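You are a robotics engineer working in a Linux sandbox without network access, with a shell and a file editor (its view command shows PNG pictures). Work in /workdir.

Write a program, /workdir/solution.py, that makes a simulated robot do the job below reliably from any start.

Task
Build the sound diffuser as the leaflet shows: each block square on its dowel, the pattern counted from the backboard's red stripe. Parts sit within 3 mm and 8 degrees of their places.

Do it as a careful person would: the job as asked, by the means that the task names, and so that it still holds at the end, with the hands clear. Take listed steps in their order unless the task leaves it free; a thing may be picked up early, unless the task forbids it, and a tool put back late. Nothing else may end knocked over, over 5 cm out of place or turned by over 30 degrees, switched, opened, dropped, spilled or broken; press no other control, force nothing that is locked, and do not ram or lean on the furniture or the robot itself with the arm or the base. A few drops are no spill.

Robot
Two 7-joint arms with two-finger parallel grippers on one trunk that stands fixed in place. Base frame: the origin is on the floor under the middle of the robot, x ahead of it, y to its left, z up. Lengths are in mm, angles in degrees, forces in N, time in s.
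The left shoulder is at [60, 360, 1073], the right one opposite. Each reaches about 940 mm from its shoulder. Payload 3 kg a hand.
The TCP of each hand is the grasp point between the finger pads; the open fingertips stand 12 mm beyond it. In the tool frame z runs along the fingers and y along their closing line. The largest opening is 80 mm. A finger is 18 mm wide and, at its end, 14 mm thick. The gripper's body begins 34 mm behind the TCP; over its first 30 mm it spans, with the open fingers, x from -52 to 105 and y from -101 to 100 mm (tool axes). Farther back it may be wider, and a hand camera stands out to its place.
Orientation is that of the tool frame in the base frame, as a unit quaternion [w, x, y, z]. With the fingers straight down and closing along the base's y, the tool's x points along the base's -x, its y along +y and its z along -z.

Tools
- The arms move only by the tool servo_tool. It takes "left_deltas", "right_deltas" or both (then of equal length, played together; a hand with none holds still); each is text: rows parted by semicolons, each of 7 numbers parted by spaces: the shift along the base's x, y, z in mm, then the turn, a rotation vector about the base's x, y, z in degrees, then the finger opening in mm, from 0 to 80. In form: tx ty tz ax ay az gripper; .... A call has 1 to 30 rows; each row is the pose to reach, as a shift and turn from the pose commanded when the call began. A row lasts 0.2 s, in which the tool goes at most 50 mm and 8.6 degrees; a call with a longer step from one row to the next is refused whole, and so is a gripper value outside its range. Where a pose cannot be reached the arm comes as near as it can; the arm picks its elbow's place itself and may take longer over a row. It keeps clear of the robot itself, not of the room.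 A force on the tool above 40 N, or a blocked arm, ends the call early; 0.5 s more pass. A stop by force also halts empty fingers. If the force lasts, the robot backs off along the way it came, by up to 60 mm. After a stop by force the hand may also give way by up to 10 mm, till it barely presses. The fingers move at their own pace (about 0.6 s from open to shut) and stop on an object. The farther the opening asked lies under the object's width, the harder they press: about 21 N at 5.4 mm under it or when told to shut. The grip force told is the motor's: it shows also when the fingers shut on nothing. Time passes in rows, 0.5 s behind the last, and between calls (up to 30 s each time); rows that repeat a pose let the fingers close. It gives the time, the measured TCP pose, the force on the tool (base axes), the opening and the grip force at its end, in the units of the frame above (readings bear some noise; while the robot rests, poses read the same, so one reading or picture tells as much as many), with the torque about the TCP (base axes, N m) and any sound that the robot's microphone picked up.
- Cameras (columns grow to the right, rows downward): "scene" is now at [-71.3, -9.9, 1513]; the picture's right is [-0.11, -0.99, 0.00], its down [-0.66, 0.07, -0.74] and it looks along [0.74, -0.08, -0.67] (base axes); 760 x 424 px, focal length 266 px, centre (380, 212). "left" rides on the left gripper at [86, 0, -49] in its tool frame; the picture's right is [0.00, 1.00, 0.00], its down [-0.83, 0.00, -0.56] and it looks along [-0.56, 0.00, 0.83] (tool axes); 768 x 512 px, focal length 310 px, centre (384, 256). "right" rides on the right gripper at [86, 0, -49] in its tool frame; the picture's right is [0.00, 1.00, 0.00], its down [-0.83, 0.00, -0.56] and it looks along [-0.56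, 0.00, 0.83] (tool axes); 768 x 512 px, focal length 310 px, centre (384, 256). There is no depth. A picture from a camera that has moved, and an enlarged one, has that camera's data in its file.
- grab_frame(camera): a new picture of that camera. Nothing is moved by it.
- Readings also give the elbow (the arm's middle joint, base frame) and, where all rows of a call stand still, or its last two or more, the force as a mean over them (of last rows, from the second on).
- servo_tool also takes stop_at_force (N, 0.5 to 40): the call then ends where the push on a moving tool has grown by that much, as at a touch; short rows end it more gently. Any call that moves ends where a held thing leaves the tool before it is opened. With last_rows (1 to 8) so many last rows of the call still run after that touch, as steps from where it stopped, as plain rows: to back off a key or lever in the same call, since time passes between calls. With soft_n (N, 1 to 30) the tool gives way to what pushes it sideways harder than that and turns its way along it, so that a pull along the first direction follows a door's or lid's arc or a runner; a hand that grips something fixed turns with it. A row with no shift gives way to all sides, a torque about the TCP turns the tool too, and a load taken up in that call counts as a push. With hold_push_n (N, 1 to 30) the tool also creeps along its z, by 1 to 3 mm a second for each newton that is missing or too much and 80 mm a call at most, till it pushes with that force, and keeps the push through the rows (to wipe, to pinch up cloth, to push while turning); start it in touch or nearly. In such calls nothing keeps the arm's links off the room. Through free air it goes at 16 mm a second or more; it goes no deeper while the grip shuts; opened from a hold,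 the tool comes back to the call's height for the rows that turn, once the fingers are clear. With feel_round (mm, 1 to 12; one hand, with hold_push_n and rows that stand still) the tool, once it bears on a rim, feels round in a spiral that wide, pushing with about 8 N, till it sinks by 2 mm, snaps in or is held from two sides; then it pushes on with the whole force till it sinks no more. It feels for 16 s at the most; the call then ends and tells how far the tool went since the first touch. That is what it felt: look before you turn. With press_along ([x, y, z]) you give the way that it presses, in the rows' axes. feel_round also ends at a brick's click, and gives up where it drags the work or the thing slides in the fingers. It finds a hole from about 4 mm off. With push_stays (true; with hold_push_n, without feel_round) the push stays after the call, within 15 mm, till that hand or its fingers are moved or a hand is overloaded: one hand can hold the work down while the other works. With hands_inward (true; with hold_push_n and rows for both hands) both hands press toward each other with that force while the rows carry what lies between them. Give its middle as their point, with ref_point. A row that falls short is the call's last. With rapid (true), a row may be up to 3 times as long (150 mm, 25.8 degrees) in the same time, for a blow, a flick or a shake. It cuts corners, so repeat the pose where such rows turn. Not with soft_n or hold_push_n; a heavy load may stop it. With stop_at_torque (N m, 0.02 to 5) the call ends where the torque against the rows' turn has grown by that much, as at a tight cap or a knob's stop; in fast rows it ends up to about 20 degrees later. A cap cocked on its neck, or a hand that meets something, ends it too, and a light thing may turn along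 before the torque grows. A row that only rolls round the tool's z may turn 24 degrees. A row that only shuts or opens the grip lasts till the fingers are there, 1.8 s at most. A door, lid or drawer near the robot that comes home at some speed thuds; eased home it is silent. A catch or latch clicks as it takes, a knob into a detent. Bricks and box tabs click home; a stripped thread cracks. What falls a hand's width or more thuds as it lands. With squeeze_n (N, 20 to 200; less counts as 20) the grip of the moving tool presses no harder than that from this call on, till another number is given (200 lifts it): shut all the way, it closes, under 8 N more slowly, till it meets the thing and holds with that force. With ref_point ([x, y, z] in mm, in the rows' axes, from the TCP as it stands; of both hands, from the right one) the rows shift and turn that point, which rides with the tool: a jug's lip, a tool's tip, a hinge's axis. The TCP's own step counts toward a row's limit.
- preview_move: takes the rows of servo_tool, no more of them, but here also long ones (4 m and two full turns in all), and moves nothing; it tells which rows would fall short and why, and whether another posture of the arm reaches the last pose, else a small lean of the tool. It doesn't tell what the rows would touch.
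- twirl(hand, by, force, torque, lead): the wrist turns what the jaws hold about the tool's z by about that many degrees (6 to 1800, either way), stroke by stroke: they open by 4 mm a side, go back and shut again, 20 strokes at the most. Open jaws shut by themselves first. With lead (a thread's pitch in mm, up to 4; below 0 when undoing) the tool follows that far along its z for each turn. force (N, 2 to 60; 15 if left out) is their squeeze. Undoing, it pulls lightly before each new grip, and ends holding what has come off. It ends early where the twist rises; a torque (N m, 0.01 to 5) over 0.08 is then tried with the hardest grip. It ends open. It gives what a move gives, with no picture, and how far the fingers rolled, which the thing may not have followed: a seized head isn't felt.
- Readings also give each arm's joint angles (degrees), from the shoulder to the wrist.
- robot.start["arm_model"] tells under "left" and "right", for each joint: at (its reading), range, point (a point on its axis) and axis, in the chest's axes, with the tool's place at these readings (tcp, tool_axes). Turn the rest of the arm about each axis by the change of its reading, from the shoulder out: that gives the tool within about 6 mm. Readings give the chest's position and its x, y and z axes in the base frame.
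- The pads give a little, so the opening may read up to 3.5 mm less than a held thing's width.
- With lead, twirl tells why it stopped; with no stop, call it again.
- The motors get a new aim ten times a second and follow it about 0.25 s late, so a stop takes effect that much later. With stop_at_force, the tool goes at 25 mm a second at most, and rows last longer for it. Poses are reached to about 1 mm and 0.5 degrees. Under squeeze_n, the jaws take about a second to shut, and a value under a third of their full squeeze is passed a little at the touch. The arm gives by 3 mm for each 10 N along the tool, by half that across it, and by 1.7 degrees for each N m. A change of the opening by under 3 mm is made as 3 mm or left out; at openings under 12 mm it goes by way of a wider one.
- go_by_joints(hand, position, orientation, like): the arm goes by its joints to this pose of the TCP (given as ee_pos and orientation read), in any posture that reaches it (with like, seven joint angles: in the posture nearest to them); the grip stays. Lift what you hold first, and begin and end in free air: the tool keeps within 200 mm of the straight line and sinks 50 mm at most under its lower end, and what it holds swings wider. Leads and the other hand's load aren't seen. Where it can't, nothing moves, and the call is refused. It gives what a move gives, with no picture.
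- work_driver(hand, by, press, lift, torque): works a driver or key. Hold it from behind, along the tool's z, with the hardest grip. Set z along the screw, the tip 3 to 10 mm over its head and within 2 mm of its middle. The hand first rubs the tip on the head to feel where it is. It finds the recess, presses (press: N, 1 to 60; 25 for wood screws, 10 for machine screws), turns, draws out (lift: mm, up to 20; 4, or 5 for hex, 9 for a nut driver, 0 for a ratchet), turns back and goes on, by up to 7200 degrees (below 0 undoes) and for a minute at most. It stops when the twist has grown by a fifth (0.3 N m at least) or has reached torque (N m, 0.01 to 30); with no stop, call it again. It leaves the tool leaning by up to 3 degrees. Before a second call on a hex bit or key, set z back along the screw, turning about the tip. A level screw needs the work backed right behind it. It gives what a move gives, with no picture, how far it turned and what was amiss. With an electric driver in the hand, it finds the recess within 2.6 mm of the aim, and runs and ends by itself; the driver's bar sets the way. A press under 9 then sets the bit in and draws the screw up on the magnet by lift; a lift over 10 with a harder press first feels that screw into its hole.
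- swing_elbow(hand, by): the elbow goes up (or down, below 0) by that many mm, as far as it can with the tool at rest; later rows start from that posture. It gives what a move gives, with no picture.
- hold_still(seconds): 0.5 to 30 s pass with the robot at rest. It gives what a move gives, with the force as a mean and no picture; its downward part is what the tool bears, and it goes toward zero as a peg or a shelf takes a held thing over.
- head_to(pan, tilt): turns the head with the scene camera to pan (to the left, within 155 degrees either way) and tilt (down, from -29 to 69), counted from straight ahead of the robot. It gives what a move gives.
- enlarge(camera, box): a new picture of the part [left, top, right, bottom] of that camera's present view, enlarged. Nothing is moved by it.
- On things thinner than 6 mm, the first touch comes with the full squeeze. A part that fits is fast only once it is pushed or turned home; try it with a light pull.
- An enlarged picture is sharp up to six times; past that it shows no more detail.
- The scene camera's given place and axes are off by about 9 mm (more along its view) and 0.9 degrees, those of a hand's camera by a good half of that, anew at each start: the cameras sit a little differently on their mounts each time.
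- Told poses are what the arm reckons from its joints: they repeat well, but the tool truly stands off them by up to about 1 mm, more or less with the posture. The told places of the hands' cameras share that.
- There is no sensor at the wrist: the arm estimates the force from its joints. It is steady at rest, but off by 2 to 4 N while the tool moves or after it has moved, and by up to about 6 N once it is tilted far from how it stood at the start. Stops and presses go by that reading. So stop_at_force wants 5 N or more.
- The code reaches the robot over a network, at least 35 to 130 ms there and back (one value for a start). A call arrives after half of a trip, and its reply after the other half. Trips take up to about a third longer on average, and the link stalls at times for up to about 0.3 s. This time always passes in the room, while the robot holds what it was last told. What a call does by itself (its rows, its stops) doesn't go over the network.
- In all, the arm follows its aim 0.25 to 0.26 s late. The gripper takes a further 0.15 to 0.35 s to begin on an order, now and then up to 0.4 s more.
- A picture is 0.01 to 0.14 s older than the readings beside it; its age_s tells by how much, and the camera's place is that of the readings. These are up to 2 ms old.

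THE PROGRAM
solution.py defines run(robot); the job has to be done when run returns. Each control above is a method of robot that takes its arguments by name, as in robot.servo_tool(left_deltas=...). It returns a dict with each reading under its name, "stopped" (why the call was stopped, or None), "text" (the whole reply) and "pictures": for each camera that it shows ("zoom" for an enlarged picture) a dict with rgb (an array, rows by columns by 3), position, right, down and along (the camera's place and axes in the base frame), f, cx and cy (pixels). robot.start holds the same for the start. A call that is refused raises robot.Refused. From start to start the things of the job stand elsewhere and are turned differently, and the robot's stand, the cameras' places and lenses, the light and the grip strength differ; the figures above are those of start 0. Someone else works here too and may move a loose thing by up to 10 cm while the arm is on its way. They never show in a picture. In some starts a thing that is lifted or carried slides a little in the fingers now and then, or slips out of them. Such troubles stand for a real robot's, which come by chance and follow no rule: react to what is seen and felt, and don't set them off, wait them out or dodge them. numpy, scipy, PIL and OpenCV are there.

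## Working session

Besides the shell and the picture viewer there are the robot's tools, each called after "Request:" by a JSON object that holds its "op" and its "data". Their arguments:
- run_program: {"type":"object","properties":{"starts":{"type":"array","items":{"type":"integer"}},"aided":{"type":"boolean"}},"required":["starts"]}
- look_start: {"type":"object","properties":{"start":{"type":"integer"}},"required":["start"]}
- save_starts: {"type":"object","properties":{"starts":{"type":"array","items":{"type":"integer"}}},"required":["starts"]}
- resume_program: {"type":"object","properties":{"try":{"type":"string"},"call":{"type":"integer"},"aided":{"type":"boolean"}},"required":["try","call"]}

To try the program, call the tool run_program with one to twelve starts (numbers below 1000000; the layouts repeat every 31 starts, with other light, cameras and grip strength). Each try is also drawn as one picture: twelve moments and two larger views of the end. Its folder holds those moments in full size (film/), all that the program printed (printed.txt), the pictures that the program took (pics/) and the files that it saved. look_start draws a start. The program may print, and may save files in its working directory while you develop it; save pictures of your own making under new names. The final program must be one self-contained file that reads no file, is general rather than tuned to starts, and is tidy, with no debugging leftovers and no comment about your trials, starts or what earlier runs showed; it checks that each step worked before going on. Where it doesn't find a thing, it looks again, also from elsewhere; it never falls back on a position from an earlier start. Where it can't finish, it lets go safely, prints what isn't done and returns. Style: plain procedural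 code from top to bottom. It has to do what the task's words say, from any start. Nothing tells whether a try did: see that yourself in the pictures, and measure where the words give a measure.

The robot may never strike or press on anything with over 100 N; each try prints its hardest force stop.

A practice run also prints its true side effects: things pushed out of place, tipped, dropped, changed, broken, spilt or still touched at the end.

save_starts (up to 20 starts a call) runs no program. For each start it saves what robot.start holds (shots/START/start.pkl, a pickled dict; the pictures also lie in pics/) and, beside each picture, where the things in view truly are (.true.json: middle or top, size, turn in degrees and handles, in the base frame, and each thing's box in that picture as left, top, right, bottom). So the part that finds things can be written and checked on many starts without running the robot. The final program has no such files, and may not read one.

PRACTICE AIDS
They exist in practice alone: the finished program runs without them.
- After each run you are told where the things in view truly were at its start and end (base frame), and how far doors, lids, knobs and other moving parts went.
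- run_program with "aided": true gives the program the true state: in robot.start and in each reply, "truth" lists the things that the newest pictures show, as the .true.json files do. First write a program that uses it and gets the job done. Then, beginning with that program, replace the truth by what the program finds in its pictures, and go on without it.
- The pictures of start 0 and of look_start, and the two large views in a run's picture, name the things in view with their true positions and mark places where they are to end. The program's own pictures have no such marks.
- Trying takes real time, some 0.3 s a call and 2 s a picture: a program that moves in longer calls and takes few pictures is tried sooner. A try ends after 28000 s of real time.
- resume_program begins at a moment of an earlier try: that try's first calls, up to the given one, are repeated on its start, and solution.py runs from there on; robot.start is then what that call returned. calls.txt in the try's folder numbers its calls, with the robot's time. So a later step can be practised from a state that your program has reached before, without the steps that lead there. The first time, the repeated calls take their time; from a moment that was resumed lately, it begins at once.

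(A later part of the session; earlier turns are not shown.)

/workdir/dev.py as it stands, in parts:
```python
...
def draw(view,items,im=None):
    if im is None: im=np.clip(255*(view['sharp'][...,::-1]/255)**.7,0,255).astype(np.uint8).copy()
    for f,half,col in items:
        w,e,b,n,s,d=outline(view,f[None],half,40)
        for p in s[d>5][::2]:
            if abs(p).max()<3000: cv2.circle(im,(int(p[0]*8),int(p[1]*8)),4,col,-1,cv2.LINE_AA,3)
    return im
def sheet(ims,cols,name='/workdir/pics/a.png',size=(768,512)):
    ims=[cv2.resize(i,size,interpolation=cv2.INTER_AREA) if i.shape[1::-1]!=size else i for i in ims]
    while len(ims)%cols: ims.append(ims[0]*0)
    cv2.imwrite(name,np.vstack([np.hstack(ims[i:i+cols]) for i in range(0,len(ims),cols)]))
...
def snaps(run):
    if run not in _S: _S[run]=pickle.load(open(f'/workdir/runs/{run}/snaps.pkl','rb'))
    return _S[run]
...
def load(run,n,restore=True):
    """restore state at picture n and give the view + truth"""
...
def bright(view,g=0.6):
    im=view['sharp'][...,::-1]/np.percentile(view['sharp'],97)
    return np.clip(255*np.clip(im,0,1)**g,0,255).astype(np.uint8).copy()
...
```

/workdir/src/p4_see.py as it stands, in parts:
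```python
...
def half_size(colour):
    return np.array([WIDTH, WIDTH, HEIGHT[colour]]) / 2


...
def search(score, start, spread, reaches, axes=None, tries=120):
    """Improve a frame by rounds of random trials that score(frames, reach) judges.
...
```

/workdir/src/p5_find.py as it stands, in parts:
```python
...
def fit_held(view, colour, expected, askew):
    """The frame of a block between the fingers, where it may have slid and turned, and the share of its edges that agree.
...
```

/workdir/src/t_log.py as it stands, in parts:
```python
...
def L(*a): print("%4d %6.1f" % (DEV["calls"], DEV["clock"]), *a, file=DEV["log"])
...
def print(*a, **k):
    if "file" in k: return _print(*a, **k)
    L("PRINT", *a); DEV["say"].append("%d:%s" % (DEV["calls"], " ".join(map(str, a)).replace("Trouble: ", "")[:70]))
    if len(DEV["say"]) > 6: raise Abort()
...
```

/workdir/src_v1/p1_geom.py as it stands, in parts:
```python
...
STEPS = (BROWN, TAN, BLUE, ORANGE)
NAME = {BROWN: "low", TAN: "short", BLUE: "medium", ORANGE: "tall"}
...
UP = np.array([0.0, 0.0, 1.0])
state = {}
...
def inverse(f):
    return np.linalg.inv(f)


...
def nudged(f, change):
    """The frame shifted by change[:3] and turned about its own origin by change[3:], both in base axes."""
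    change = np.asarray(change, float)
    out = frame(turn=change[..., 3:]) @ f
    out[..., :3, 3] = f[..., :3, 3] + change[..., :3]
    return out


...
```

Request:
{"op": "run_program", "data": {"starts": [93,95,97,99,103,105,107,109,111,112,119,120], "aided": true}}

```text
start 93: the program ran to its end; ended at 932 s after 502 calls; force stops 0; side effects: none; picture: runs/015_start93/film.png
truly, at the start (base frame, mm): dowel backboard middle [777.0, -29.0, 756.0], turned -81.0 degrees; low block middle [723.0, 413.0, 755.0], turned -5.0 degrees; low block middle [704.0, 221.0, 764.0], turned -90.0 degrees; low block middle [753.0, -436.0, 755.0], turned 6.0 degrees; low block middle [704.0, -339.0, 764.0], turned -94.0 degrees; short block middle [735.0, 137.0, 767.0], turned -177.0 degrees; short block middle [704.0, 299.0, 776.0], turned -91.0 degrees; short block middle [582.0, -89.0, 767.0], turned 87.0 degrees; short block middle [704.0, -261.0, 776.0], turned -93.0 degrees; medium block middle [791.0, 314.0, 789.0], turned 63.0 degrees; medium block middle [597.0, 137.0, 780.0], turned 86.0 degrees; medium block middle [782.0, -261.0, 789.0], turned -86.0 degrees; medium block middle [944.0, -287.0, 780.0], turned 36.0 degrees; tall block middle [782.0, 221.0, 801.0], turned -91.0 degrees; tall block middle [869.0, 396.0, 792.0], turned 49.0 degrees; tall block middle [782.0, -339.0, 801.0], turned -85.0 degrees
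truly, at the end (base frame, mm): dowel backboard middle [776.0, -30.0, 756.0], turned -81.0 degrees; low block middle [864.0, -85.0, 773.0], turned 99.0 degrees; low block middle [797.0, 43.0, 773.0], turned -81.0 degrees; low block middle [759.0, -9.0, 773.0], turned 99.0 degrees; low block middle [721.0, -61.0, 773.0], turned -81.0 degrees; short block middle [773.0, -99.0, 785.0], turned -171.0 degrees; short block middle [707.0, 29.0, 785.0], turned -171.0 degrees; short block middle [850.0, 5.0, 785.0], turned -171.0 degrees; short block middle [812.0, -47.0, 785.0], turned -81.0 degrees; medium block middle [752.0, 36.0, 798.0], turned -171.0 degrees; medium block middle [857.0, -40.0, 798.0], turned 9.0 degrees; medium block middle [804.0, -2.0, 798.0], turned -81.0 degrees; medium block middle [729.0, -106.0, 798.0], turned 10.0 degrees; tall block middle [714.0, -16.0, 810.0], turned -81.0 degrees; tall block middle [842.0, 50.0, 810.0], turned 99.0 degrees; tall block middle [818.0, -92.0, 810.0], turned -81.0 degrees
932s sim, 1165s real, 16 placed; 195:the short block is not where it was | 502:The diffuser is built.

start 95: the program ran to its end; ended at 958 s after 486 calls; force stops 0; side effects: none; picture: runs/015_start95/film.png
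truly, at the start (base frame, mm): dowel backboard middle [768.0, 126.0, 756.0], turned -22.0 degrees; low block middle [637.0, 542.0, 755.0], turned 80.0 degrees; low block middle [704.0, 321.0, 764.0], turned -90.0 degrees; low block middle [886.0, -171.0, 764.0], turned -8.0 degrees; low block middle [717.0, -244.0, 764.0], turned -164.0 degrees; short block middle [579.0, 149.0, 767.0], turned -167.0 degrees; short block middle [704.0, 399.0, 776.0], turned -91.0 degrees; short block middle [648.0, -71.0, 767.0], turned 146.0 degrees; short block middle [704.0, -161.0, 776.0], turned -93.0 degrees; medium block middle [785.0, 381.0, 789.0], turned 176.0 degrees; medium block middle [934.0, 469.0, 780.0], turned 174.0 degrees; medium block middle [782.0, -161.0, 789.0], turned -86.0 degrees; medium block middle [726.0, -80.0, 780.0], turned 118.0 degrees; tall block middle [782.0, 321.0, 801.0], turned -91.0 degrees; tall block middle [785.0, 489.0, 792.0], turned 84.0 degrees; tall block middle [782.0, -239.0, 801.0], turned -85.0 degrees
truly, at the end (base frame, mm): dowel backboard middle [768.0, 132.0, 756.0], turned -23.0 degrees; low block middle [862.0, 177.0, 773.0], turned 66.0 degrees; low block middle [718.0, 188.0, 773.0], turned 68.0 degrees; low block middle [766.0, 69.0, 773.0], turned 157.0 degrees; short block middle [802.0, 153.0, 785.0], turned -113.0 degrees; short block middle [826.0, 93.0, 785.0], turned -112.0 degrees; short block middle [778.0, 213.0, 785.0], turned -113.0 degrees; short block middle [682.0, 104.0, 785.0], turned -112.0 degrees; medium block middle [820.0, 195.0, 798.0], turned -113.0 degrees; medium block middle [700.0, 147.0, 798.0], turned -112.0 degrees; medium block middle [760.0, 171.0, 798.0], turned -112.0 degrees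; medium block middle [808.0, 51.0, 798.0], turned 157.0 degrees; tall block middle [724.0, 87.0, 810.0], turned -23.0 degrees; tall block middle [844.0, 135.0, 810.0], turned 68.0 degrees; tall block middle [735.0, 231.0, 810.0], turned -23.0 degrees; tall block middle [784.0, 111.0, 810.0], turned 68.0 degrees
958s sim, 1298s real, 16 placed; 328:the medium block does not sit squarely | 486:The diffuser is built.

start 97: the program ran to its end; ended at 1001 s after 503 calls; force stops 0; side effects: none; picture: runs/015_start97/film.png
truly, at the start (base frame, mm): dowel backboard middle [743.0, -20.0, 756.0], turned -90.0 degrees; low block middle [627.0, 325.0, 764.0], turned 150.0 degrees; low block middle [715.0, 232.0, 764.0], turned -74.0 degrees; low block middle [604.0, -238.0, 764.0], turned -47.0 degrees; low block middle [704.0, -339.0, 764.0], turned -94.0 degrees; short block middle [601.0, 207.0, 776.0], turned 161.0 degrees; short block middle [704.0, 299.0, 776.0], turned -91.0 degrees; short block middle [594.0, -390.0, 774.0], turned -29.0 degrees; short block middle [714.0, -230.0, 776.0], turned -175.0 degrees; medium block middle [782.0, 299.0, 789.0], turned -86.0 degrees; medium block middle [795.0, 127.0, 780.0], turned 92.0 degrees; medium block middle [792.0, -258.0, 789.0], turned -172.0 degrees; medium block middle [941.0, -348.0, 762.0], turned -15.0 degrees; tall block middle [782.0, 221.0, 801.0], turned -91.0 degrees; tall block middle [882.0, 412.0, 792.0], turned -136.0 degrees; tall block middle [782.0, -339.0, 801.0], turned -85.0 degrees
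truly, at the end (base frame, mm): dowel backboard middle [742.0, -21.0, 756.0], turned -90.0 degrees; low block middle [775.0, 47.0, 773.0], turned 179.0 degrees; low block middle [684.0, -43.0, 773.0], turned 180.0 degrees; low block middle [820.0, -90.0, 773.0], turned -90.0 degrees; low block middle [730.0, 2.0, 773.0], turned 1.0 degrees; short block middle [821.0, 1.0, 785.0], turned 90.0 degrees; short block middle [729.0, -89.0, 785.0], turned -90.0 degrees; short block middle [685.0, 48.0, 785.0], turned 89.0 degrees; short block middle [775.0, -44.0, 785.0], turned -90.0 degrees; medium block middle [775.0, 1.0, 798.0], turned 0.0 degrees; medium block middle [730.0, 47.0, 798.0], turned 89.0 degrees; medium block middle [821.0, -44.0, 798.0], turned -90.0 degrees; medium block middle [683.0, -88.0, 798.0], turned -178.0 degrees; tall block middle [821.0, 47.0, 810.0], turned 0.0 degrees; tall block middle [684.0, 2.0, 810.0], turned 90.0 degrees; tall block middle [774.0, -89.0, 810.0], turned 0.0 degrees
1001s sim, 1348s real, 16 placed; 251:the medium block is not where it was | 503:The diffuser is built.

start 99: the program ran to its end; ended at 1344 s after 653 calls; force stops 0; side effects: diffuser tall is still touched; picture: runs/015_start99/film.png
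truly, at the start (base frame, mm): dowel backboard middle [743.0, -70.0, 756.0], turned -90.0 degrees; low block middle [652.0, 407.0, 755.0], turned -53.0 degrees; low block middle [704.0, 171.0, 764.0], turned -90.0 degrees; low block middle [766.0, -228.0, 755.0], turned 120.0 degrees; low block middle [704.0, -389.0, 764.0], turned -94.0 degrees; short block middle [839.0, 350.0, 767.0], turned 101.0 degrees; short block middle [704.0, 249.0, 776.0], turned -91.0 degrees; short block middle [596.0, -491.0, 767.0], turned 177.0 degrees; short block middle [634.0, -294.0, 776.0], turned 100.0 degrees; medium block middle [778.0, 256.0, 789.0], turned -29.0 degrees; medium block middle [931.0, -139.0, 780.0], turned -136.0 degrees; medium block middle [782.0, -311.0, 789.0], turned -86.0 degrees; medium block middle [688.0, -530.0, 780.0], turned -33.0 degrees; tall block middle [782.0, 171.0, 801.0], turned -91.0 degrees; tall block middle [626.0, 158.0, 801.0], turned 169.0 degrees; tall block middle [782.0, -389.0, 801.0], turned -85.0 degrees
truly, at the end (base frame, mm): dowel backboard middle [741.0, -70.0, 756.0], turned -90.0 degrees; low block middle [682.0, -92.0, 773.0], turned -87.0 degrees; low block middle [728.0, -47.0, 773.0], turned 180.0 degrees; low block middle [819.0, -139.0, 773.0], turned 178.0 degrees; low block middle [774.0, -2.0, 773.0], turned -90.0 degrees; short block middle [682.0, -2.0, 785.0], turned -180.0 degrees; short block middle [774.0, -93.0, 785.0], turned 3.0 degrees; short block middle [819.0, -47.0, 785.0], turned 180.0 degrees; short block middle [728.0, -139.0, 785.0], turned -180.0 degrees; medium block middle [682.0, -138.0, 798.0], turned -87.0 degrees; medium block middle [819.0, -93.0, 798.0], turned -178.0 degrees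; medium block middle [728.0, -2.0, 798.0], turned -180.0 degrees; medium block middle [774.0, -47.0, 798.0], turned 0.0 degrees; tall block middle [782.0, 171.0, 801.0], turned -91.0 degrees; tall block middle [819.0, -2.0, 810.0], turned 90.0 degrees; tall block middle [773.0, -139.0, 810.0], turned -3.0 degrees
1344s sim, 1853s real, 14 placed; 267:the medium block has its hole at the other end | 301:the medium block has its hole at the other end | 336:the medium block has its hole at the other end | 370:the medium block has its hole at the other end | 406:the medium block has its hole at the other end | 575:the tall block has slid too far in the fingers | 653:the hand did not get over the dowel | ABORT

start 103: the program ran to its end; ended at 1298 s after 612 calls; force stops 0; side effects: none; picture: runs/015_start103/film.png
truly, at the start (base frame, mm): dowel backboard middle [779.0, 57.0, 756.0], turned -97.0 degrees; low block middle [606.0, 293.0, 764.0], turned 42.0 degrees; low block middle [704.0, 271.0, 764.0], turned -90.0 degrees; low block middle [725.0, -388.0, 755.0], turned 136.0 degrees; low block middle [704.0, -289.0, 764.0], turned -94.0 degrees; short block middle [598.0, 148.0, 767.0], turned -153.0 degrees; short block middle [700.0, 362.0, 776.0], turned -118.0 degrees; short block middle [807.0, -130.0, 767.0], turned -18.0 degrees; short block middle [704.0, -211.0, 776.0], turned -93.0 degrees; medium block middle [779.0, 436.0, 762.0], turned 81.0 degrees; medium block middle [950.0, 303.0, 780.0], turned -72.0 degrees; medium block middle [782.0, -211.0, 789.0], turned -86.0 degrees; medium block middle [697.0, -98.0, 780.0], turned -91.0 degrees; tall block middle [782.0, 271.0, 801.0], turned -91.0 degrees; tall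 block middle [938.0, 465.0, 792.0], turned -58.0 degrees; tall block middle [782.0, -289.0, 801.0], turned -85.0 degrees
truly, at the end (base frame, mm): dowel backboard middle [780.0, 56.0, 756.0], turned -98.0 degrees; low block middle [849.0, -22.0, 773.0], turned -8.0 degrees; low block middle [771.0, 81.0, 773.0], turned 171.0 degrees; low block middle [822.0, 120.0, 773.0], turned 172.0 degrees; low block middle [720.0, 42.0, 773.0], turned -98.0 degrees; short block middle [861.0, 69.0, 785.0], turned 82.0 degrees; short block middle [810.0, 30.0, 785.0], turned -97.0 degrees; short block middle [732.0, 132.0, 785.0], turned -8.0 degrees; short block middle [758.0, -9.0, 785.0], turned -8.0 degrees; medium block middle [714.0, -4.0, 798.0], turned 172.0 degrees; medium block middle [777.0, 126.0, 798.0], turned -98.0 degrees; medium block middle [816.0, 74.0, 798.0], turned -100.0 degrees; medium block middle [855.0, 23.0, 798.0], turned -7.0 degrees; tall block middle [804.0, -16.0, 810.0], turned 171.0 degrees; tall block middle [867.0, 114.0, 810.0], turned 172.0 degrees; tall block middle [644.0, -439.0, 762.0], turned 169.0 degrees
1298s sim, 1824s real, 14 placed; 134:the right arm was stopped: stopped in row 12 (right hand): the held th | 339:the left arm was stopped: stopped in row 7 (left hand): the held thing | 434:the left arm was stopped: stopped in row 4 (left hand): the held thing | 520:no tall block can be brought to its dowel | 551:no tall block can be brought to its dowel | 581:no tall block can be brought to its dowel | 612:no tall block can be brought to its dowel | ABORT

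start 105: the program ran to its end; ended at 1173 s after 528 calls; force stops 0; side effects: none; picture: runs/015_start105/film.png
truly, at the start (base frame, mm): dowel backboard middle [790.0, 23.0, 756.0], turned -85.0 degrees; low block middle [593.0, 137.0, 755.0], turned 156.0 degrees; low block middle [696.0, 217.0, 764.0], turned -93.0 degrees; low block middle [574.0, -278.0, 761.0], turned -136.0 degrees; low block middle [704.0, -364.0, 764.0], turned 15.0 degrees; short block middle [627.0, 295.0, 776.0], turned 116.0 degrees; short block middle [700.0, 294.0, 776.0], turned -95.0 degrees; short block middle [733.0, -498.0, 767.0], turned 140.0 degrees; short block middle [648.0, -243.0, 776.0], turned 175.0 degrees; medium block middle [778.0, 290.0, 789.0], turned -90.0 degrees; medium block middle [801.0, 404.0, 780.0], turned 105.0 degrees; medium block middle [782.0, -261.0, 789.0], turned -86.0 degrees; medium block middle [860.0, -426.0, 775.0], turned 89.0 degrees; tall block middle [774.0, 212.0, 801.0], turned -94.0 degrees; tall block middle [730.0, 509.0, 792.0], turned 116.0 degrees; tall block middle [786.0, -330.0, 801.0], turned 63.0 degrees
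truly, at the end (base frame, mm): dowel backboard middle [789.0, 24.0, 756.0], turned -85.0 degrees; low block middle [873.0, -37.0, 773.0], turned -175.0 degrees; low block middle [733.0, -3.0, 773.0], turned -175.0 degrees; low block middle [775.0, 46.0, 773.0], turned 5.0 degrees; short block middle [866.0, 54.0, 785.0], turned 4.0 degrees; short block middle [725.0, 87.0, 785.0], turned -174.0 degrees; short block middle [824.0, 4.0, 785.0], turned -86.0 degrees; short block middle [783.0, -45.0, 785.0], turned 95.0 degrees; medium block middle [771.0, 91.0, 798.0], turned 5.0 degrees; medium block middle [820.0, 49.0, 798.0], turned 5.0 degrees; medium block middle [737.0, -49.0, 798.0], turned -175.0 degrees; medium block middle [869.0, 8.0, 798.0], turned -177.0 degrees; tall block middle [774.0, 212.0, 801.0], turned -95.0 degrees; tall block middle [841.0, 204.0, 802.0], turned 32.0 degrees; tall block middle [786.0, -330.0, 801.0], turned 63.0 degrees; tall block middle [685.0, -134.0, 792.0], turned 61.0 degrees
1173s sim, 1504s real, 12 placed; 212:the short block is not where it was | 242:only 15 blocks are in sight | 343:the left arm was stopped: stopped in row 4 (left hand): the held thing | 373:only 15 blocks are in sight | 455:the tall block is not where it was | 489:the tall block is not where it was | 528:the left arm was stopped: stopped in row 19 (left hand): the held thin | ABORT

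start 107: the program ran to its end; ended at 1238 s after 589 calls; force stops 1, the hardest at 40 N; side effects: none; picture: runs/015_start107/film.png
truly, at the start (base frame, mm): dowel backboard middle [753.0, 25.0, 756.0], turned -92.0 degrees; low block middle [798.0, 179.0, 755.0], turned -146.0 degrees; low block middle [704.0, 271.0, 764.0], turned -90.0 degrees; low block middle [798.0, -123.0, 755.0], turned 180.0 degrees; low block middle [704.0, -289.0, 764.0], turned -94.0 degrees; short block middle [590.0, 148.0, 767.0], turned 76.0 degrees; short block middle [704.0, 349.0, 776.0], turned -91.0 degrees; short block middle [613.0, -323.0, 776.0], turned -122.0 degrees; short block middle [704.0, -211.0, 776.0], turned -93.0 degrees; medium block middle [782.0, 349.0, 789.0], turned -86.0 degrees; medium block middle [943.0, 368.0, 780.0], turned 121.0 degrees; medium block middle [782.0, -211.0, 789.0], turned -86.0 degrees; medium block middle [946.0, -259.0, 780.0], turned -68.0 degrees; tall block middle [782.0, 271.0, 801.0], turned -91.0 degrees; tall block middle [913.0, 82.0, 792.0], turned -77.0 degrees; tall block middle [772.0, -274.0, 801.0], turned 13.0 degrees
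truly, at the end (base frame, mm): dowel backboard middle [750.0, 25.0, 756.0], turned -91.0 degrees; low block middle [827.0, -45.0, 773.0], turned 178.0 degrees; low block middle [785.0, 92.0, 773.0], turned -1.0 degrees; low block middle [691.0, 4.0, 773.0], turned -91.0 degrees; short block middle [829.0, 46.0, 785.0], turned -91.0 degrees; short block middle [693.0, 94.0, 785.0], turned -91.0 degrees; short block middle [736.0, -43.0, 785.0], turned 179.0 degrees; medium block middle [784.0, 47.0, 798.0], turned -1.0 degrees; medium block middle [690.0, -42.0, 798.0], turned 3.0 degrees; medium block middle [828.0, 0.0, 798.0], turned -2.0 degrees; medium block middle [739.0, 94.0, 798.0], turned -91.0 degrees; tall block middle [830.0, 92.0, 810.0], turned -1.0 degrees; tall block middle [737.0, 2.0, 810.0], turned -1.0 degrees; tall block middle [782.0, -44.0, 810.0], turned -94.0 degrees; tall block middle [692.0, 49.0, 810.0], turned 179.0 degrees
1238s sim, 1720s real, 16 placed; 372:the left arm was stopped: stopped in row 4 (left hand): the held thing | 467:the hand did not get over the dowel | 479:the left arm was stopped: stopped in row 5 (left hand): the force on t | 589:The diffuser is built.

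start 109: the program ran to its end; ended at 1478 s after 715 calls; force stops 0; side effects: none; picture: runs/015_start109/film.png
truly, at the start (base frame, mm): dowel backboard middle [743.0, 30.0, 756.0], turned -90.0 degrees; low block middle [846.0, 188.0, 755.0], turned 131.0 degrees; low block middle [704.0, 271.0, 764.0], turned -90.0 degrees; low block middle [590.0, -10.0, 755.0], turned 68.0 degrees; low block middle [704.0, -322.0, 764.0], turned -25.0 degrees; short block middle [588.0, 124.0, 767.0], turned 72.0 degrees; short block middle [704.0, 349.0, 776.0], turned -91.0 degrees; short block middle [604.0, -122.0, 767.0], turned -123.0 degrees; short block middle [642.0, -206.0, 776.0], turned 94.0 degrees; medium block middle [793.0, 339.0, 789.0], turned -139.0 degrees; medium block middle [934.0, 468.0, 780.0], turned -14.0 degrees; medium block middle [782.0, -211.0, 789.0], turned -86.0 degrees; medium block middle [885.0, -371.0, 772.0], turned -90.0 degrees; tall block middle [782.0, 271.0, 801.0], turned -91.0 degrees; tall block middle [622.0, 484.0, 792.0], turned 78.0 degrees; tall block middle [782.0, -289.0, 801.0], turned -85.0 degrees
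truly, at the end (base frame, mm): dowel backboard middle [745.0, 29.0, 756.0], turned -89.0 degrees; low block middle [687.0, 5.0, 773.0], turned -178.0 degrees; low block middle [776.0, 98.0, 773.0], turned 1.0 degrees; low block middle [824.0, -38.0, 773.0], turned -88.0 degrees; short block middle [685.0, 97.0, 785.0], turned 91.0 degrees; short block middle [823.0, 53.0, 785.0], turned 90.0 degrees; short block middle [778.0, 7.0, 785.0], turned 2.0 degrees; short block middle [733.0, -40.0, 785.0], turned -179.0 degrees; medium block middle [823.0, 7.0, 798.0], turned -85.0 degrees; medium block middle [687.0, -40.0, 798.0], turned 0.0 degrees; medium block middle [777.0, 53.0, 798.0], turned -180.0 degrees; medium block middle [731.0, 97.0, 798.0], turned 1.0 degrees; tall block middle [732.0, 6.0, 810.0], turned -89.0 degrees; tall block middle [822.0, 99.0, 810.0], turned 91.0 degrees; tall block middle [779.0, -39.0, 810.0], turned -89.0 degrees; tall block middle [686.0, 51.0, 810.0], turned -90.0 degrees
1478s sim, 1891s real, 15 placed; 125:the low block is not where it was | 311:the medium block has slid too far in the fingers | 390:the hand did not get over the dowel | 627:no medium block can be brought to its dowel | 656:no medium block can be brought to its dowel | 685:no medium block can be brought to its dowel | 715:no medium block can be brought to its dowel | ABORT

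start 111: the program ran to its end; ended at 1316 s after 663 calls; force stops 0; side effects: none; picture: runs/015_start111/film.png
truly, at the start (base frame, mm): dowel backboard middle [743.0, 30.0, 756.0], turned -90.0 degrees; low block middle [851.0, 180.0, 755.0], turned -86.0 degrees; low block middle [704.0, 271.0, 764.0], turned -90.0 degrees; low block middle [572.0, 6.0, 755.0], turned 12.0 degrees; low block middle [704.0, -289.0, 764.0], turned -94.0 degrees; short block middle [598.0, 377.0, 776.0], turned -115.0 degrees; short block middle [704.0, 349.0, 776.0], turned -91.0 degrees; short block middle [568.0, -278.0, 772.0], turned -97.0 degrees; short block middle [645.0, -218.0, 776.0], turned 152.0 degrees; medium block middle [782.0, 349.0, 789.0], turned -86.0 degrees; medium block middle [932.0, 448.0, 780.0], turned -70.0 degrees; medium block middle [782.0, -211.0, 789.0], turned -86.0 degrees; medium block middle [733.0, -117.0, 780.0], turned 39.0 degrees; tall block middle [782.0, 271.0, 801.0], turned -91.0 degrees; tall block middle [933.0, 114.0, 792.0], turned -168.0 degrees; tall block middle [749.0, -385.0, 762.0], turned 153.0 degrees
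truly, at the end (base frame, mm): dowel backboard middle [744.0, 30.0, 756.0], turned -90.0 degrees; low block middle [686.0, 8.0, 773.0], turned 180.0 degrees; low block middle [822.0, -38.0, 773.0], turned 89.0 degrees; low block middle [777.0, 98.0, 773.0], turned 179.0 degrees; short block middle [823.0, 52.0, 785.0], turned 89.0 degrees; short block middle [731.0, -38.0, 785.0], turned -1.0 degrees; short block middle [687.0, 99.0, 785.0], turned 179.0 degrees; medium block middle [777.0, 53.0, 798.0], turned -90.0 degrees; medium block middle [685.0, -38.0, 798.0], turned -92.0 degrees; medium block middle [732.0, 99.0, 798.0], turned 90.0 degrees; medium block middle [823.0, 7.0, 798.0], turned 90.0 degrees; tall block middle [732.0, 8.0, 810.0], turned -90.0 degrees; tall block middle [823.0, 98.0, 810.0], turned -90.0 degrees; tall block middle [686.0, 53.0, 810.0], turned -90.0 degrees; tall block middle [777.0, -38.0, 810.0], turned -90.0 degrees
1316s sim, 1659s real, 15 placed; 272:the left arm was stopped: stopped in row 3 (left hand): the held thing | 331:the right arm was stopped: stopped in row 13 (right hand): the held th | 473:the left arm was stopped: stopped in row 4 (left hand): the held thing | 574:no low block can be brought to its dowel | 603:only 15 blocks are in sight | 633:no low block can be brought to its dowel | 663:no low block can be brought to its dowel | ABORT

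start 112: the program ran to its end; ended at 1179 s after 576 calls; force stops 0; side effects: none; picture: runs/015_start112/film.png
truly, at the start (base frame, mm): dowel backboard middle [743.0, 30.0, 756.0], turned -90.0 degrees; low block middle [608.0, 285.0, 764.0], turned 128.0 degrees; low block middle [713.0, 272.0, 764.0], turned -88.0 degrees; low block middle [589.0, 87.0, 755.0], turned 82.0 degrees; low block middle [704.0, -289.0, 764.0], turned -94.0 degrees; short block middle [880.0, 286.0, 776.0], turned 4.0 degrees; short block middle [710.0, 350.0, 776.0], turned -89.0 degrees; short block middle [691.0, -476.0, 767.0], turned -36.0 degrees; short block middle [704.0, -211.0, 776.0], turned -93.0 degrees; medium block middle [792.0, 438.0, 762.0], turned -5.0 degrees; medium block middle [846.0, 177.0, 780.0], turned -58.0 degrees; medium block middle [782.0, -211.0, 789.0], turned -86.0 degrees; medium block middle [883.0, -255.0, 789.0], turned 6.0 degrees; tall block middle [791.0, 275.0, 801.0], turned -88.0 degrees; tall block middle [910.0, 88.0, 792.0], turned -93.0 degrees; tall block middle [787.0, -312.0, 801.0], turned 25.0 degrees
truly, at the end (base frame, mm): dowel backboard middle [744.0, 30.0, 756.0], turned -90.0 degrees; low block middle [777.0, 98.0, 773.0], turned -180.0 degrees; low block middle [731.0, 53.0, 773.0], turned 180.0 degrees; low block middle [822.0, -38.0, 773.0], turned 90.0 degrees; low block middle [686.0, 7.0, 773.0], turned -90.0 degrees; short block middle [686.0, 99.0, 785.0], turned -90.0 degrees; short block middle [823.0, 53.0, 785.0], turned 3.0 degrees; short block middle [731.0, -38.0, 785.0], turned 90.0 degrees; short block middle [776.0, 7.0, 785.0], turned -89.0 degrees; medium block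 middle [731.0, 98.0, 798.0], turned -90.0 degrees; medium block middle [822.0, 7.0, 798.0], turned 2.0 degrees; medium block middle [777.0, 53.0, 798.0], turned -90.0 degrees; medium block middle [685.0, -38.0, 798.0], turned 0.0 degrees; tall block middle [732.0, 8.0, 810.0], turned -90.0 degrees; tall block middle [822.0, 98.0, 810.0], turned 0.0 degrees; tall block middle [686.0, 53.0, 810.0], turned 90.0 degrees
1178s sim, 1552s real, 16 placed; 344:the medium block has slid too far in the fingers | 576:The diffuser is built.

start 119: the program ran to its end; ended at 1333 s after 634 calls; force stops 0; side effects: none; picture: runs/015_start119/film.png
truly, at the start (base frame, mm): dowel backboard middle [764.0, 32.0, 756.0], turned 1.0 degrees; low block middle [580.0, 327.0, 762.0], turned 180.0 degrees; low block middle [703.0, 266.0, 764.0], turned -87.0 degrees; low block middle [651.0, -439.0, 755.0], turned -88.0 degrees; low block middle [716.0, -285.0, 764.0], turned -23.0 degrees; short block middle [606.0, -7.0, 767.0], turned -153.0 degrees; short block middle [699.0, 344.0, 776.0], turned -88.0 degrees; short block middle [599.0, -126.0, 767.0], turned -94.0 degrees; short block middle [704.0, -211.0, 776.0], turned -93.0 degrees; medium block middle [777.0, 348.0, 789.0], turned -83.0 degrees; medium block middle [610.0, 155.0, 780.0], turned 115.0 degrees; medium block middle [782.0, -211.0, 789.0], turned -86.0 degrees; medium block middle [764.0, -135.0, 780.0], turned -56.0 degrees; tall block middle [781.0, 270.0, 801.0], turned -88.0 degrees; tall block middle [918.0, 391.0, 792.0], turned -109.0 degrees; tall block middle [782.0, -289.0, 801.0], turned -85.0 degrees
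truly, at the end (base frame, mm): dowel backboard middle [763.0, 32.0, 756.0], turned 1.0 degrees; low block middle [831.0, 112.0, 773.0], turned 1.0 degrees; low block middle [695.0, 65.0, 773.0], turned -179.0 degrees; low block middle [787.0, -26.0, 773.0], turned 91.0 degrees; low block middle [741.0, 19.0, 773.0], turned -89.0 degrees; short block middle [696.0, -27.0, 785.0], turned 91.0 degrees; short block middle [832.0, 20.0, 785.0], turned -180.0 degrees; short block middle [786.0, 65.0, 785.0], turned 1.0 degrees; short block middle [740.0, 110.0, 785.0], turned -90.0 degrees; medium block middle [741.0, 65.0, 798.0], turned -89.0 degrees; medium block middle [785.0, 111.0, 798.0], turned 91.0 degrees; medium block middle [833.0, -25.0, 798.0], turned 0.0 degrees; medium block middle [696.0, 19.0, 798.0], turned 1.0 degrees; tall block middle [831.0, 66.0, 810.0], turned 1.0 degrees; tall block middle [694.0, 110.0, 810.0], turned -179.0 degrees; tall block middle [786.0, 20.0, 810.0], turned -89.0 degrees
1332s sim, 1773s real, 15 placed; 161:the left arm was stopped: stopped in row 7 (left hand): the held thing | 357:the right arm was stopped: stopped in row 3 (right hand): the held thi | 418:the hand did not get over the dowel | 545:no tall block can be brought to its dowel | 574:no tall block can be brought to its dowel | 604:no tall block can be brought to its dowel | 634:no tall block can be brought to its dowel | ABORT

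start 120: the program ran to its end; ended at 1119 s after 582 calls; force stops 0; side effects: none; picture: runs/015_start120/film.png
truly, at the start (base frame, mm): dowel backboard middle [753.0, 84.0, 756.0], turned -111.0 degrees; low block middle [727.0, 299.0, 755.0], turned 91.0 degrees; low block middle [704.0, 371.0, 764.0], turned -90.0 degrees; low block middle [639.0, -354.0, 755.0], turned 34.0 degrees; low block middle [702.0, -192.0, 764.0], turned -92.0 degrees; short block middle [913.0, 263.0, 767.0], turned 73.0 degrees; short block middle [704.0, 449.0, 776.0], turned -91.0 degrees; short block middle [718.0, -303.0, 767.0], turned -94.0 degrees; short block middle [698.0, -114.0, 776.0], turned -91.0 degrees; medium block middle [782.0, 449.0, 789.0], turned -86.0 degrees; medium block middle [829.0, 260.0, 780.0], turned 96.0 degrees; medium block middle [776.0, -111.0, 789.0], turned -83.0 degrees; medium block middle [945.0, -170.0, 780.0], turned -69.0 degrees; tall block middle [782.0, 371.0, 801.0], turned -91.0 degrees; tall block middle [838.0, 563.0, 792.0], turned 138.0 degrees; tall block middle [764.0, -174.0, 801.0], turned -99.0 degrees
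truly, at the end (base frame, mm): dowel backboard middle [750.0, 86.0, 756.0], turned -114.0 degrees; low block middle [808.0, 134.0, 773.0], turned -25.0 degrees; low block middle [794.0, -8.0, 773.0], turned 67.0 degrees; low block middle [688.0, 89.0, 773.0], turned -114.0 degrees; short block middle [711.0, 29.0, 785.0], turned 66.0 degrees; short block middle [770.0, 52.0, 785.0], turned -114.0 degrees; short block middle [725.0, 172.0, 785.0], turned -24.0 degrees; short block middle [831.0, 74.0, 785.0], turned -24.0 degrees; medium block middle [669.0, 47.0, 798.0], turned -25.0 degrees; medium block middle [789.0, 93.0, 798.0], turned -24.0 degrees; medium block middle [812.0, 33.0, 798.0], turned -24.0 degrees; medium block middle [766.0, 154.0, 798.0], turned -24.0 degrees; tall block middle [849.0, 116.0, 810.0], turned -115.0 degrees; tall block middle [752.0, 10.0, 810.0], turned 66.0 degrees; tall block middle [706.0, 130.0, 810.0], turned -114.0 degrees; tall block middle [729.0, 70.0, 810.0], turned 66.0 degrees
1119s sim, 1454s real, 16 placed; 226:the short block does not sit squarely | 293:the hand did not get over the dowel | 582:The diffuser is built.
```

```bash
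cd /workdir; python summ.py 015
```

```text
== 015_start103 22 moves 5 feels
  124 tal r (783,-290)>[ 660 -515 796 ] 0/0: !134 the right arm was stopped: stopped in row 12 (right hand): the held th [survey 16/3]
  328 med l (950,303)>(0, 3) 37/37: SOUND339 !339 the left arm was stopped: stopped in row 7 (left hand): the held thing [survey 16/10]
  390 tal l (940,476)>[660 508 796 ] 37/37: e115(0.36)
  426 tal l (660,508)>(2, 3) 22/22: e122(0.23) e123(0.43) !434 the left arm was stopped: stopped in row 4 (left hand): the held thing [survey 16/12]
  501 tal l (660,-84)>(3, 0) 22/22: !520 no tall block can be brought to its dowel [survey 16/14] !551 no tall block can be brought to its dowel [survey 16/14] !581 no tall block can be brought to its dowel [survey 16/14] !612 no tall block can be brought to its dowel
== 015_start105 19 moves 5 feels
  30 med r (859,-427)>[ 660 -550 785 ] 32/37 sk-24 z0.3>1.0: h18(0.91 -7,4,-4° e1)
  65 low l (573,-280)>(2, 0) 30/22: e24(0.44)
  208 sho l (627,538)>(0, 0) 0/0: e57(0.34) !212 the short block is not where it was [survey 15/7] !242 only 15 blocks are in sight [survey 16/7]
  335 med l (778,290)>(1, 0) 0/0: !343 the left arm was stopped: stopped in row 4 (left hand): the held thing [survey 15/10] !373 only 15 blocks are in sight [survey 16/10]
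  403 med l (786,294)>(1, 0) 0/0: L416(1,0,32) F(-0.7,0.2,49) F(-0.8,0.2,48) miss h139(0.87 5,-4,12° e1)
  449 tal l (730,507)>(3, 0) 22/22: e146(0.19) e147(0.24) !455 the tall block is not where it was [survey 16/12]
  485 tal l (730,508)>(3, 0) 22/22: e163(0.21) e164(0.28) !489 the tall block is not where it was [survey 16/12]
  520 tal l (729,508)>(3, 0) 22/22: e180(0.30) e181(0.31) SOUND528 !528 the left arm was stopped: stopped in row 19 (left hand): the held thin
== 015_start107 23 moves 10 feels
  30 tal l (913,81)>[660 461 795 ] 45/45: h18(0.78 7,3,9° e7)
  361 tal l (659,-129)>(3, 0) 15/15: !372 the left arm was stopped: stopped in row 4 (left hand): the held thing [survey 16/12]
  442 tal l (663,446)>(1, 2) 0/0: h120(0.74 -2,-12,4° e26) h121(0.72 1,0,-3° e26) L457(0,-0,64) F(0.2,-0.4,78) F(0.5,-0.6,77) miss h122(0.68 -2,-4,-1° e25) L463(0,0,62) F(0.5,2.2,80) miss h123(0.78 1,-3,-2° e28) L467(-0,1,-4) !467 the hand did not get over the dowel h124(0.65 0,0,-3° e28) L472(0,1,11) h125(0.72 -0,-6,1° e33) L475(
  511 tal l (672,400)>(1, 2) 0/0: L524(1,0,36) F(1.0,-0.1,52) F(-3.3,5.9,49) miss h146(0.86 -6,-3,-10° e2)
  536 tal r (704,-206)>(0, 1) 44/45 z0.0>1.0: UNSEATED
== 015_start109 23 moves 14 feels
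  106 tal l (783,271)>[660 353 797 ] 0/0: e35(0.44)
  121 low l (847,187)>(0, 2) 14/15: e38(0.01) !125 the low block is not where it was [survey 16/3]
  156 low l (913,158)>(0, 2) 45/44: h56(0.79 2,1,10° e3)
  286 med r (783,-212)>(2, 1) 22/22: L301(0,0,37) F(0.5,0.1,53) F(1.3,0.8,52) miss h88(0.93 5,1,8° e1) L307(0,0,37) F(-0.0,1.0,53) F(0.5,1.3,52) miss h89(0.91 5,-0,8° e1) !311 the medium block has slid too far in the fingers [survey 16/9]
  371 med l (935,469)>(0, 3) 37/37: L385(-0,-0,35) F(-0.9,-0.9,47) F(-1.0,-1.1,44) miss h115(0.82 -11,-0,-22° e1) L390(-0,1,-4) !390 the hand did not get over the dowel UNSEATED [survey 16/9]
  472 med r (886,-372)>[ 660 -223 767 ] 26/15 sk24 z0.2>0.0: h144(0.91 -3,-2,-5° e1)
  575 tal r (917,-70)>(0, 1) 37/37: UNSEATED [survey 16/15] !627 no medium block can be brought to its dowel [survey 16/15] !656 no medium block can be brought to its dowel [survey 16/15] !685 no medium block can be brought to its dowel [survey 15/15] !715 no medium block can be brought to its dowel
== 015_start111 23 moves 3 feels
  30 tal l (934,114)>[676 482 796 ] 52/52: e17(0.41)
  265 med l (783,350)>(2, 1) 7/7: !272 the left arm was stopped: stopped in row 3 (left hand): the held thing [survey 16/9]
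  321 med r (782,-211)>(0, 3) 0/0: SOUND331 !331 the right arm was stopped: stopped in row 13 (right hand): the held th [survey 16/10]
  463 tal l (782,271)>(1, 2) 0/0: !473 the left arm was stopped: stopped in row 4 (left hand): the held thing [survey 16/14]
  521 tal r (748,-385)>(0, 1) 44/45 z0.0>1.0: UNSEATED [survey 16/15] !574 no low block can be brought to its dowel [survey 15/15] !603 only 15 blocks are in sight [survey 15/15] !633 no low block can be brought to its dowel [survey 15/15] !663 no low block can be brought to its dowel
== 015_start112 24 moves 6 feels
  179 sho l (661,-126)>(3, 1) 15/15: e48(0.41) e49(0.34)
  319 med r (782,-212)>(2, 1) 22/22: L334(0,-0,37) F(0.1,-0.1,51) F(-0.3,0.1,47) miss h83(0.93 8,-3,13° e1) L340(0,-0,37) F(0.1,-1.4,50) F(0.1,-1.9,46) miss h84(0.93 6,-6,16° e1) !344 the medium block has slid too far in the fingers [survey 16/9]
== 015_start119 21 moves 9 feels
  73 low r (716,-285)>(1, 1) 45/45: h28(0.84 1,-0,7° e2)
  153 sho l (606,-7)>(2, 2) 7/7: SOUND161 !161 the left arm was stopped: stopped in row 7 (left hand): the held thing [survey 16/5]
  250 sho l (619,89)>[ 660 -123 773 ] 52/37 sk24 z0.0>1.0: h76(0.39 9,9,20° e4)
  347 med r (764,-136)>(1, 0) 0/0: !357 the right arm was stopped: stopped in row 3 (right hand): the held thi [survey 16/11]
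  387 med r (764,-134)>(1, 0) 0/0: miss L407(-0,-0,35) F(-6.6,3.2,47) F(-6.7,4.0,44) miss h119(0.88 6,-7,19° e1) L413(-0,1,34) F(-0.4,1.7,47) F(1.4,2.8,44) miss h120(0.83 2,-6,20° e1) L418(1,-0,-4) !418 the hand did not get over the dowel [survey 16/11]
  457 med r (660,-140)>(1, 0) 0/0: L470(0,1,35) F(-2.9,-1.4,50) F(-6.2,-1.1,47) miss h141(0.91 6,-5,16° e1)
  524 tal l (918,391)>(3, 0) 30/29: !545 no tall block can be brought to its dowel [survey 16/15] !574 no tall block can be brought to its dowel [survey 16/15] !604 no tall block can be brought to its dowel [survey 16/15] !634 no tall block can be brought to its dowel
== 015_start120 23 moves 3 feels
  69 low l (704,371)>[644 664 758 ] 30/29 sk-24: h26(0.75 9,4,0° e1)
  204 sho r (719,-304)>(0, 0) 30/29: h57(0.78 1,-5,-6° e3) UNSEATED !226 the short block does not sit squarely [survey 16/7]
  275 sho l (914,263)>(1, 3) 30/29: h80(0.75 2,-4,-9° e3) miss h82(0.85 -4,4,-0° e1) L293(0,3,-3) !293 the hand did not get over the dowel [survey 16/7]
== 015_start93 22 moves 1 feels
  193 sho r (581,-89)>(3, 1) 37/37: e51(0.01) !195 the short block is not where it was [survey 16/4]
== 015_start95 20 moves 4 feels
  49 low r (716,-245)>(0, 2) 30/30: h23(0.90 -0,-2,-5° e2)
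  140 low r (886,-172)>(2, 0) 29/29: h42(0.85 -0,-2,-6° e2)
  305 med l (936,468)>(1, 0) 30/29: UNSEATED !328 the medium block does not sit squarely [survey 16/12]
== 015_start97 22 moves 3 feels
  87 low r (704,-340)>(1, 1) 29/29: h31(0.87 -0,-3,-6° e1)
  246 med l (795,127)>(2, 1) 7/7: e67(0.04) !251 the medium block is not where it was [survey 16/9]
  337 med r (941,-349)>[660 223 764 ] 29/29 z-0.0>0.0: h98(0.79 -1,-6,-7° e3)
  432 tal r (658,-497)>(1, 2) 0/0: L445(0,0,12)
== 015_start99 25 moves 13 feels
  122 sho l (705,249)>[660 414 769 ] 30/29 sk24: h39(0.82 -6,1,-7° e2)
  263 med r (689,-531)>(2, 1) 7/7: !267 the medium block has its hole at the other end [survey 16/9]
  297 med r (689,-531)>(2, 1) 7/7: !301 the medium block has its hole at the other end [survey 16/9]
  332 med r (689,-531)>(2, 1) 7/7: !336 the medium block has its hole at the other end [survey 16/9]
  366 med r (689,-531)>(2, 1) 7/7: !370 the medium block has its hole at the other end [survey 16/9]
  402 med r (689,-531)>(2, 1) 7/7: !406 the medium block has its hole at the other end [survey 16/9]
  458 med r (783,-312)>(1, 0) 0/0: L471(1,0,34) F(2.4,2.8,48) F(3.0,3.0,46) miss h164(0.84 6,-4,17° e2) L477(1,0,36) F(2.8,0.6,51) F(2.0,-0.6,50) miss h165(0.83 4,-3,14° e3)
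  552 tal r (880,-371)>(1, 2) 15/15: L565(1,-0,36) F(-4.1,5.0,50) F(-4.5,6.1,47) miss h186(0.84 5,-6,12° e112) L571(0,-0,36) F(-0.4,0.3,52) F(-0.2,1.3,49) miss h187(0.83 2,-6,10° e110) !575 the tall block has slid too far in the fingers UNSEATED [survey 16/13]
  635 tal r (658,-225)>(1, 2) 0/0: L648(-0,0,36) F(0.9,3.0,50) F(0.7,2.7,46) miss h213(0.84 5,-6,10° e114) L653(2,-2,-3) !653 the hand did not get over the dowel
```

```bash
cd /workdir; export OMP_NUM_THREADS=1 OPENBLAS_NUM_THREADS=1; cat > t_rel.py <<'E'
from dev import *
import re
rows=[]
for run in sorted(glob.glob('runs/'+sys.argv[1]+'*')):
    run=os.path.basename(run); S=snaps(run); L=open(f'runs/{run}/log.txt').readlines()
    mv=None; first=False
    for i,l in enumerate(L):
        if ' MOVE ' in l:
            m=re.search(r'-> \((\d), (\d)\)',l); mv=(int(m[1]),int(m[2])) if m else None; k=0
        m=re.search(r'pic (\d+) held',l)
        if m and mv:
            k+=1
            if k!=2: continue
            n=int(m[1])
            if n+1 not in S: continue
            # state after this picture: next snapshot (grip/board unchanged till the next picture)
            s0,s1=S[n]['state'],S[n+1]['state']; T=S[n]['truth']; ld=s0['load']; h=ld['hand']; c=ld['block']['colour']
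            v=[float(x) for x in re.findall(r'-?\d+\.\d*',l.split('shift')[1].split('err')[0])]
            tool=s0['tool'][h]; e=tool@inverse(ld['grip']); f=nudged(e,np.concatenate([tool[:3,:3]@v[:3],tool[:3,:3]@v[3:]]))
            t=[t for t in T if t['name'].startswith(NAME[c])]; b=[t for t in T if 'board' in t['name']]
            if not t or not b: continue
            t=min(t,key=lambda t:np.linalg.norm(f[:3,3]-t['centre'])); d=f[:3,3]-t['centre']
            if np.abs(d).max()>8: continue
            db=s1['board'][:3,3]-b[0]['centre']-(0,0,2)
            X=np.cross(tool[:3,1],-UP); X*=np.sign(X@tool[:3,0]); Y=tool[:3,1]
            rest=' '.join(L[i+1:i+8]).split('home')[0]
            o='catch' if 'step None' in rest else 'feel' if 'feel' in rest else 'ok'
            fm=re.findall(r'feel \[(.*?)\]',rest); fo=np.array([float(x) for x in fm[-1].split()]) if fm else np.zeros(3)
            lean=np.degrees(np.arccos(-tool[2,2]))
            rows.append((run[9:],n,h[0],c,mv,lean,(d-db)@X,(d-db)@Y,(d-db)[2],np.degrees(np.arcsin(f[:3,2]@X)),t['tilt'],o,fo@X,fo@Y))
for c in STEPS:
    r=[x for x in rows if x[3]==c]; a=np.array([x[6:11] for x in r]); print(NAME[c],len(r),'mean X,Y,Z,pitch,truetilt',a.mean(0),'sd',a.std(0),{o:sum(x[11]==o for x in r) for o in('ok','feel','catch')})
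for x in rows:
    if x[11]=='catch' or x[11]=='feel' and '-v' in sys.argv: print('%s p%d %s %d %s lean%.0f X%.1f Y%.1f Z%.1f pitch%.1f tilt%d %s %.1f %.1f'%x)
a=np.array([x[12:14] for x in rows if x[11]=='feel']); print('feel found at X,Y',a.mean(0),a.std(0),len(a))
import collections
g=collections.defaultdict(list)
for x in rows: g[x[0],x[2]].append(x[6:9])
print(' '.join('%s%s:%s'%(k[0],k[1],np.mean(v,0).round(1)) for k,v in g.items()))
E
python t_rel.py 015
```

```text
low 48 mean X,Y,Z,pitch,truetilt [-0.9   0.09 -0.3  -0.09  1.06] sd [0.91 0.62 0.92 0.46 2.02] {'ok': 36, 'feel': 12, 'catch': 0}
short 50 mean X,Y,Z,pitch,truetilt [-0.69  0.09  0.51  0.01  0.58] sd [1.03 0.78 0.99 0.22 1.64] {'ok': 35, 'feel': 15, 'catch': 0}
medium 53 mean X,Y,Z,pitch,truetilt [-0.66  0.07  0.54 -0.08  0.21] sd [0.84 0.76 0.77 0.26 0.41] {'ok': 36, 'feel': 11, 'catch': 6}
tall 31 mean X,Y,Z,pitch,truetilt [-0.56  0.13  0.92 -0.06  0.06] sd [0.75 0.78 0.55 0.17 0.25] {'ok': 28, 'feel': 2, 'catch': 1}
105 p138 l 3 (1, 0) lean0 X-1.7 Y0.5 Z-0.2 pitch-0.3 tilt0 catch 0.8 0.5
107 p145 l 4 (1, 2) lean0 X-0.6 Y-0.1 Z1.2 pitch-0.3 tilt0 catch 5.8 -3.4
109 p87 r 3 (2, 1) lean23 X-1.1 Y0.3 Z1.1 pitch0.1 tilt0 catch 1.3 -0.9
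109 p114 l 3 (0, 3) lean38 X1.5 Y-0.6 Z1.2 pitch-1.1 tilt0 catch 1.0 -1.1
112 p82 r 3 (2, 1) lean22 X-1.0 Y1.2 Z1.1 pitch0.2 tilt0 catch -0.3 -0.4
119 p140 r 3 (1, 0) lean0 X-1.9 Y1.5 Z0.3 pitch-0.0 tilt0 catch 1.0 6.4
99 p163 r 3 (1, 0) lean1 X-0.2 Y-0.0 Z-0.7 pitch-0.2 tilt1 catch -3.0 3.3
feel found at X,Y [-0.76 -0.13] [1.89 1.07] 40
103r:[-1.8 -0.1  0. ] 103l:[-0.3  0.1  0.5] 105r:[0.  0.2 0.8] 105l:[-1.   0.5 -0.5] 107l:[-0.6  0.8  0.1] 107r:[-1.2 -0.1  0.5] 109r:[-1.1  0.5  0.7] 109l:[-0.1 -0.   0.4] 111r:[0.4 0.2 0.1] 111l:[-1.  -0.4  0.6] 112r:[-0.9  0.3  0.3] 112l:[-0.8  0.1  0.4] 119r:[-0.9  0.7  0.1] 119l:[-0.5 -0.3  0.1] 120r:[-1.   0.6  0.7] 120l:[-0.8  0.4  0.8] 93r:[-0.5 -0.4  0.8] 93l:[-1.4  0.4  0.4] 95l:[-0.7 -0.2  0.1] 95r:[-0.5 -0.1  0.8] 97r:[-0.6 -1.   0.6] 97l:[-0.3  0.3  0.6] 99r:[-1.1 -0.2  0. ] 99l:[-1.3  0.6 -0.4]/workdir/t_rel.py:29: RuntimeWarning: invalid value encountered in arccos
  lean=np.degrees(np.arccos(-tool[2,2]))
```

```bash
cd /workdir; export OMP_NUM_THREADS=1 OPENBLAS_NUM_THREADS=1; sed -i 's/o,fo@X,fo@Y))/o,fo@X,fo@Y)); extra.append((c,lean,d@X,d[2],db@X,db[2],(s1["board"][:3,3]-tool[:3,3])@X,s0["mount"][h][2,3]))/; s/^rows=\[\]/rows=[];extra=[]/' t_rel.py; cat >> t_rel.py <<'E'
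e=np.nan_to_num(np.array(extra)); print()
for lo,hi in ((0,10),(10,25),(25,60)):
    k=(e[:,1]>=lo)&(e[:,1]<hi); print('lean',lo,hi,k.sum(),'block X,Z board X,Z',e[k,2:6].mean(0),e[k,2:6].std(0))
for c in STEPS:
    k=e[:,0]==c; print(NAME[c],k.sum(),'block X,Z board X,Z',e[k,2:6].mean(0),e[k,2:6].std(0))
E
python t_rel.py 015 2>/dev/null | tail -7; cat > t_tmp.py <<'E'
from dev import *
ims=[]
for run,n in (('015_start109',87),('015_start99',163),('015_start105',138),('015_start107',120)):
    v,T=load(run,n); ld=state['load']; c=ld['block']['colour']; f,sh=fit_held(v,c,v['tool']@inverse(ld['grip']),False)
    im=bright(v); draw(v,[(f,half_size(c),(0,255,0))],im); ims.append(im)
sheet(ims,2)
E
python t_tmp.py
```

```text
lean 0 10 80 block X,Z board X,Z [-1.57 -0.8  -0.39 -0.83] [0.64 0.99 0.85 1.09]
lean 10 25 67 block X,Z board X,Z [-1.1  -0.43 -0.53 -1.15] [0.92 1.2  0.88 1.14]
lean 25 60 35 block X,Z board X,Z [-0.53 -0.59 -0.59 -1.07] [0.9  1.28 1.04 1.02]
low 48 block X,Z board X,Z [-1.24 -0.63 -0.34 -0.33] [1.02 1.18 0.78 0.89]
short 50 block X,Z board X,Z [-1.05 -0.45 -0.36 -0.96] [0.88 1.28 0.93 1.09]
medium 53 block X,Z board X,Z [-1.28 -0.72 -0.62 -1.27] [0.8  1.02 1.01 1.08]
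tall 31 block X,Z board X,Z [-1.21 -0.72 -0.65 -1.63] [0.82 0.99 0.76 0.93]
```

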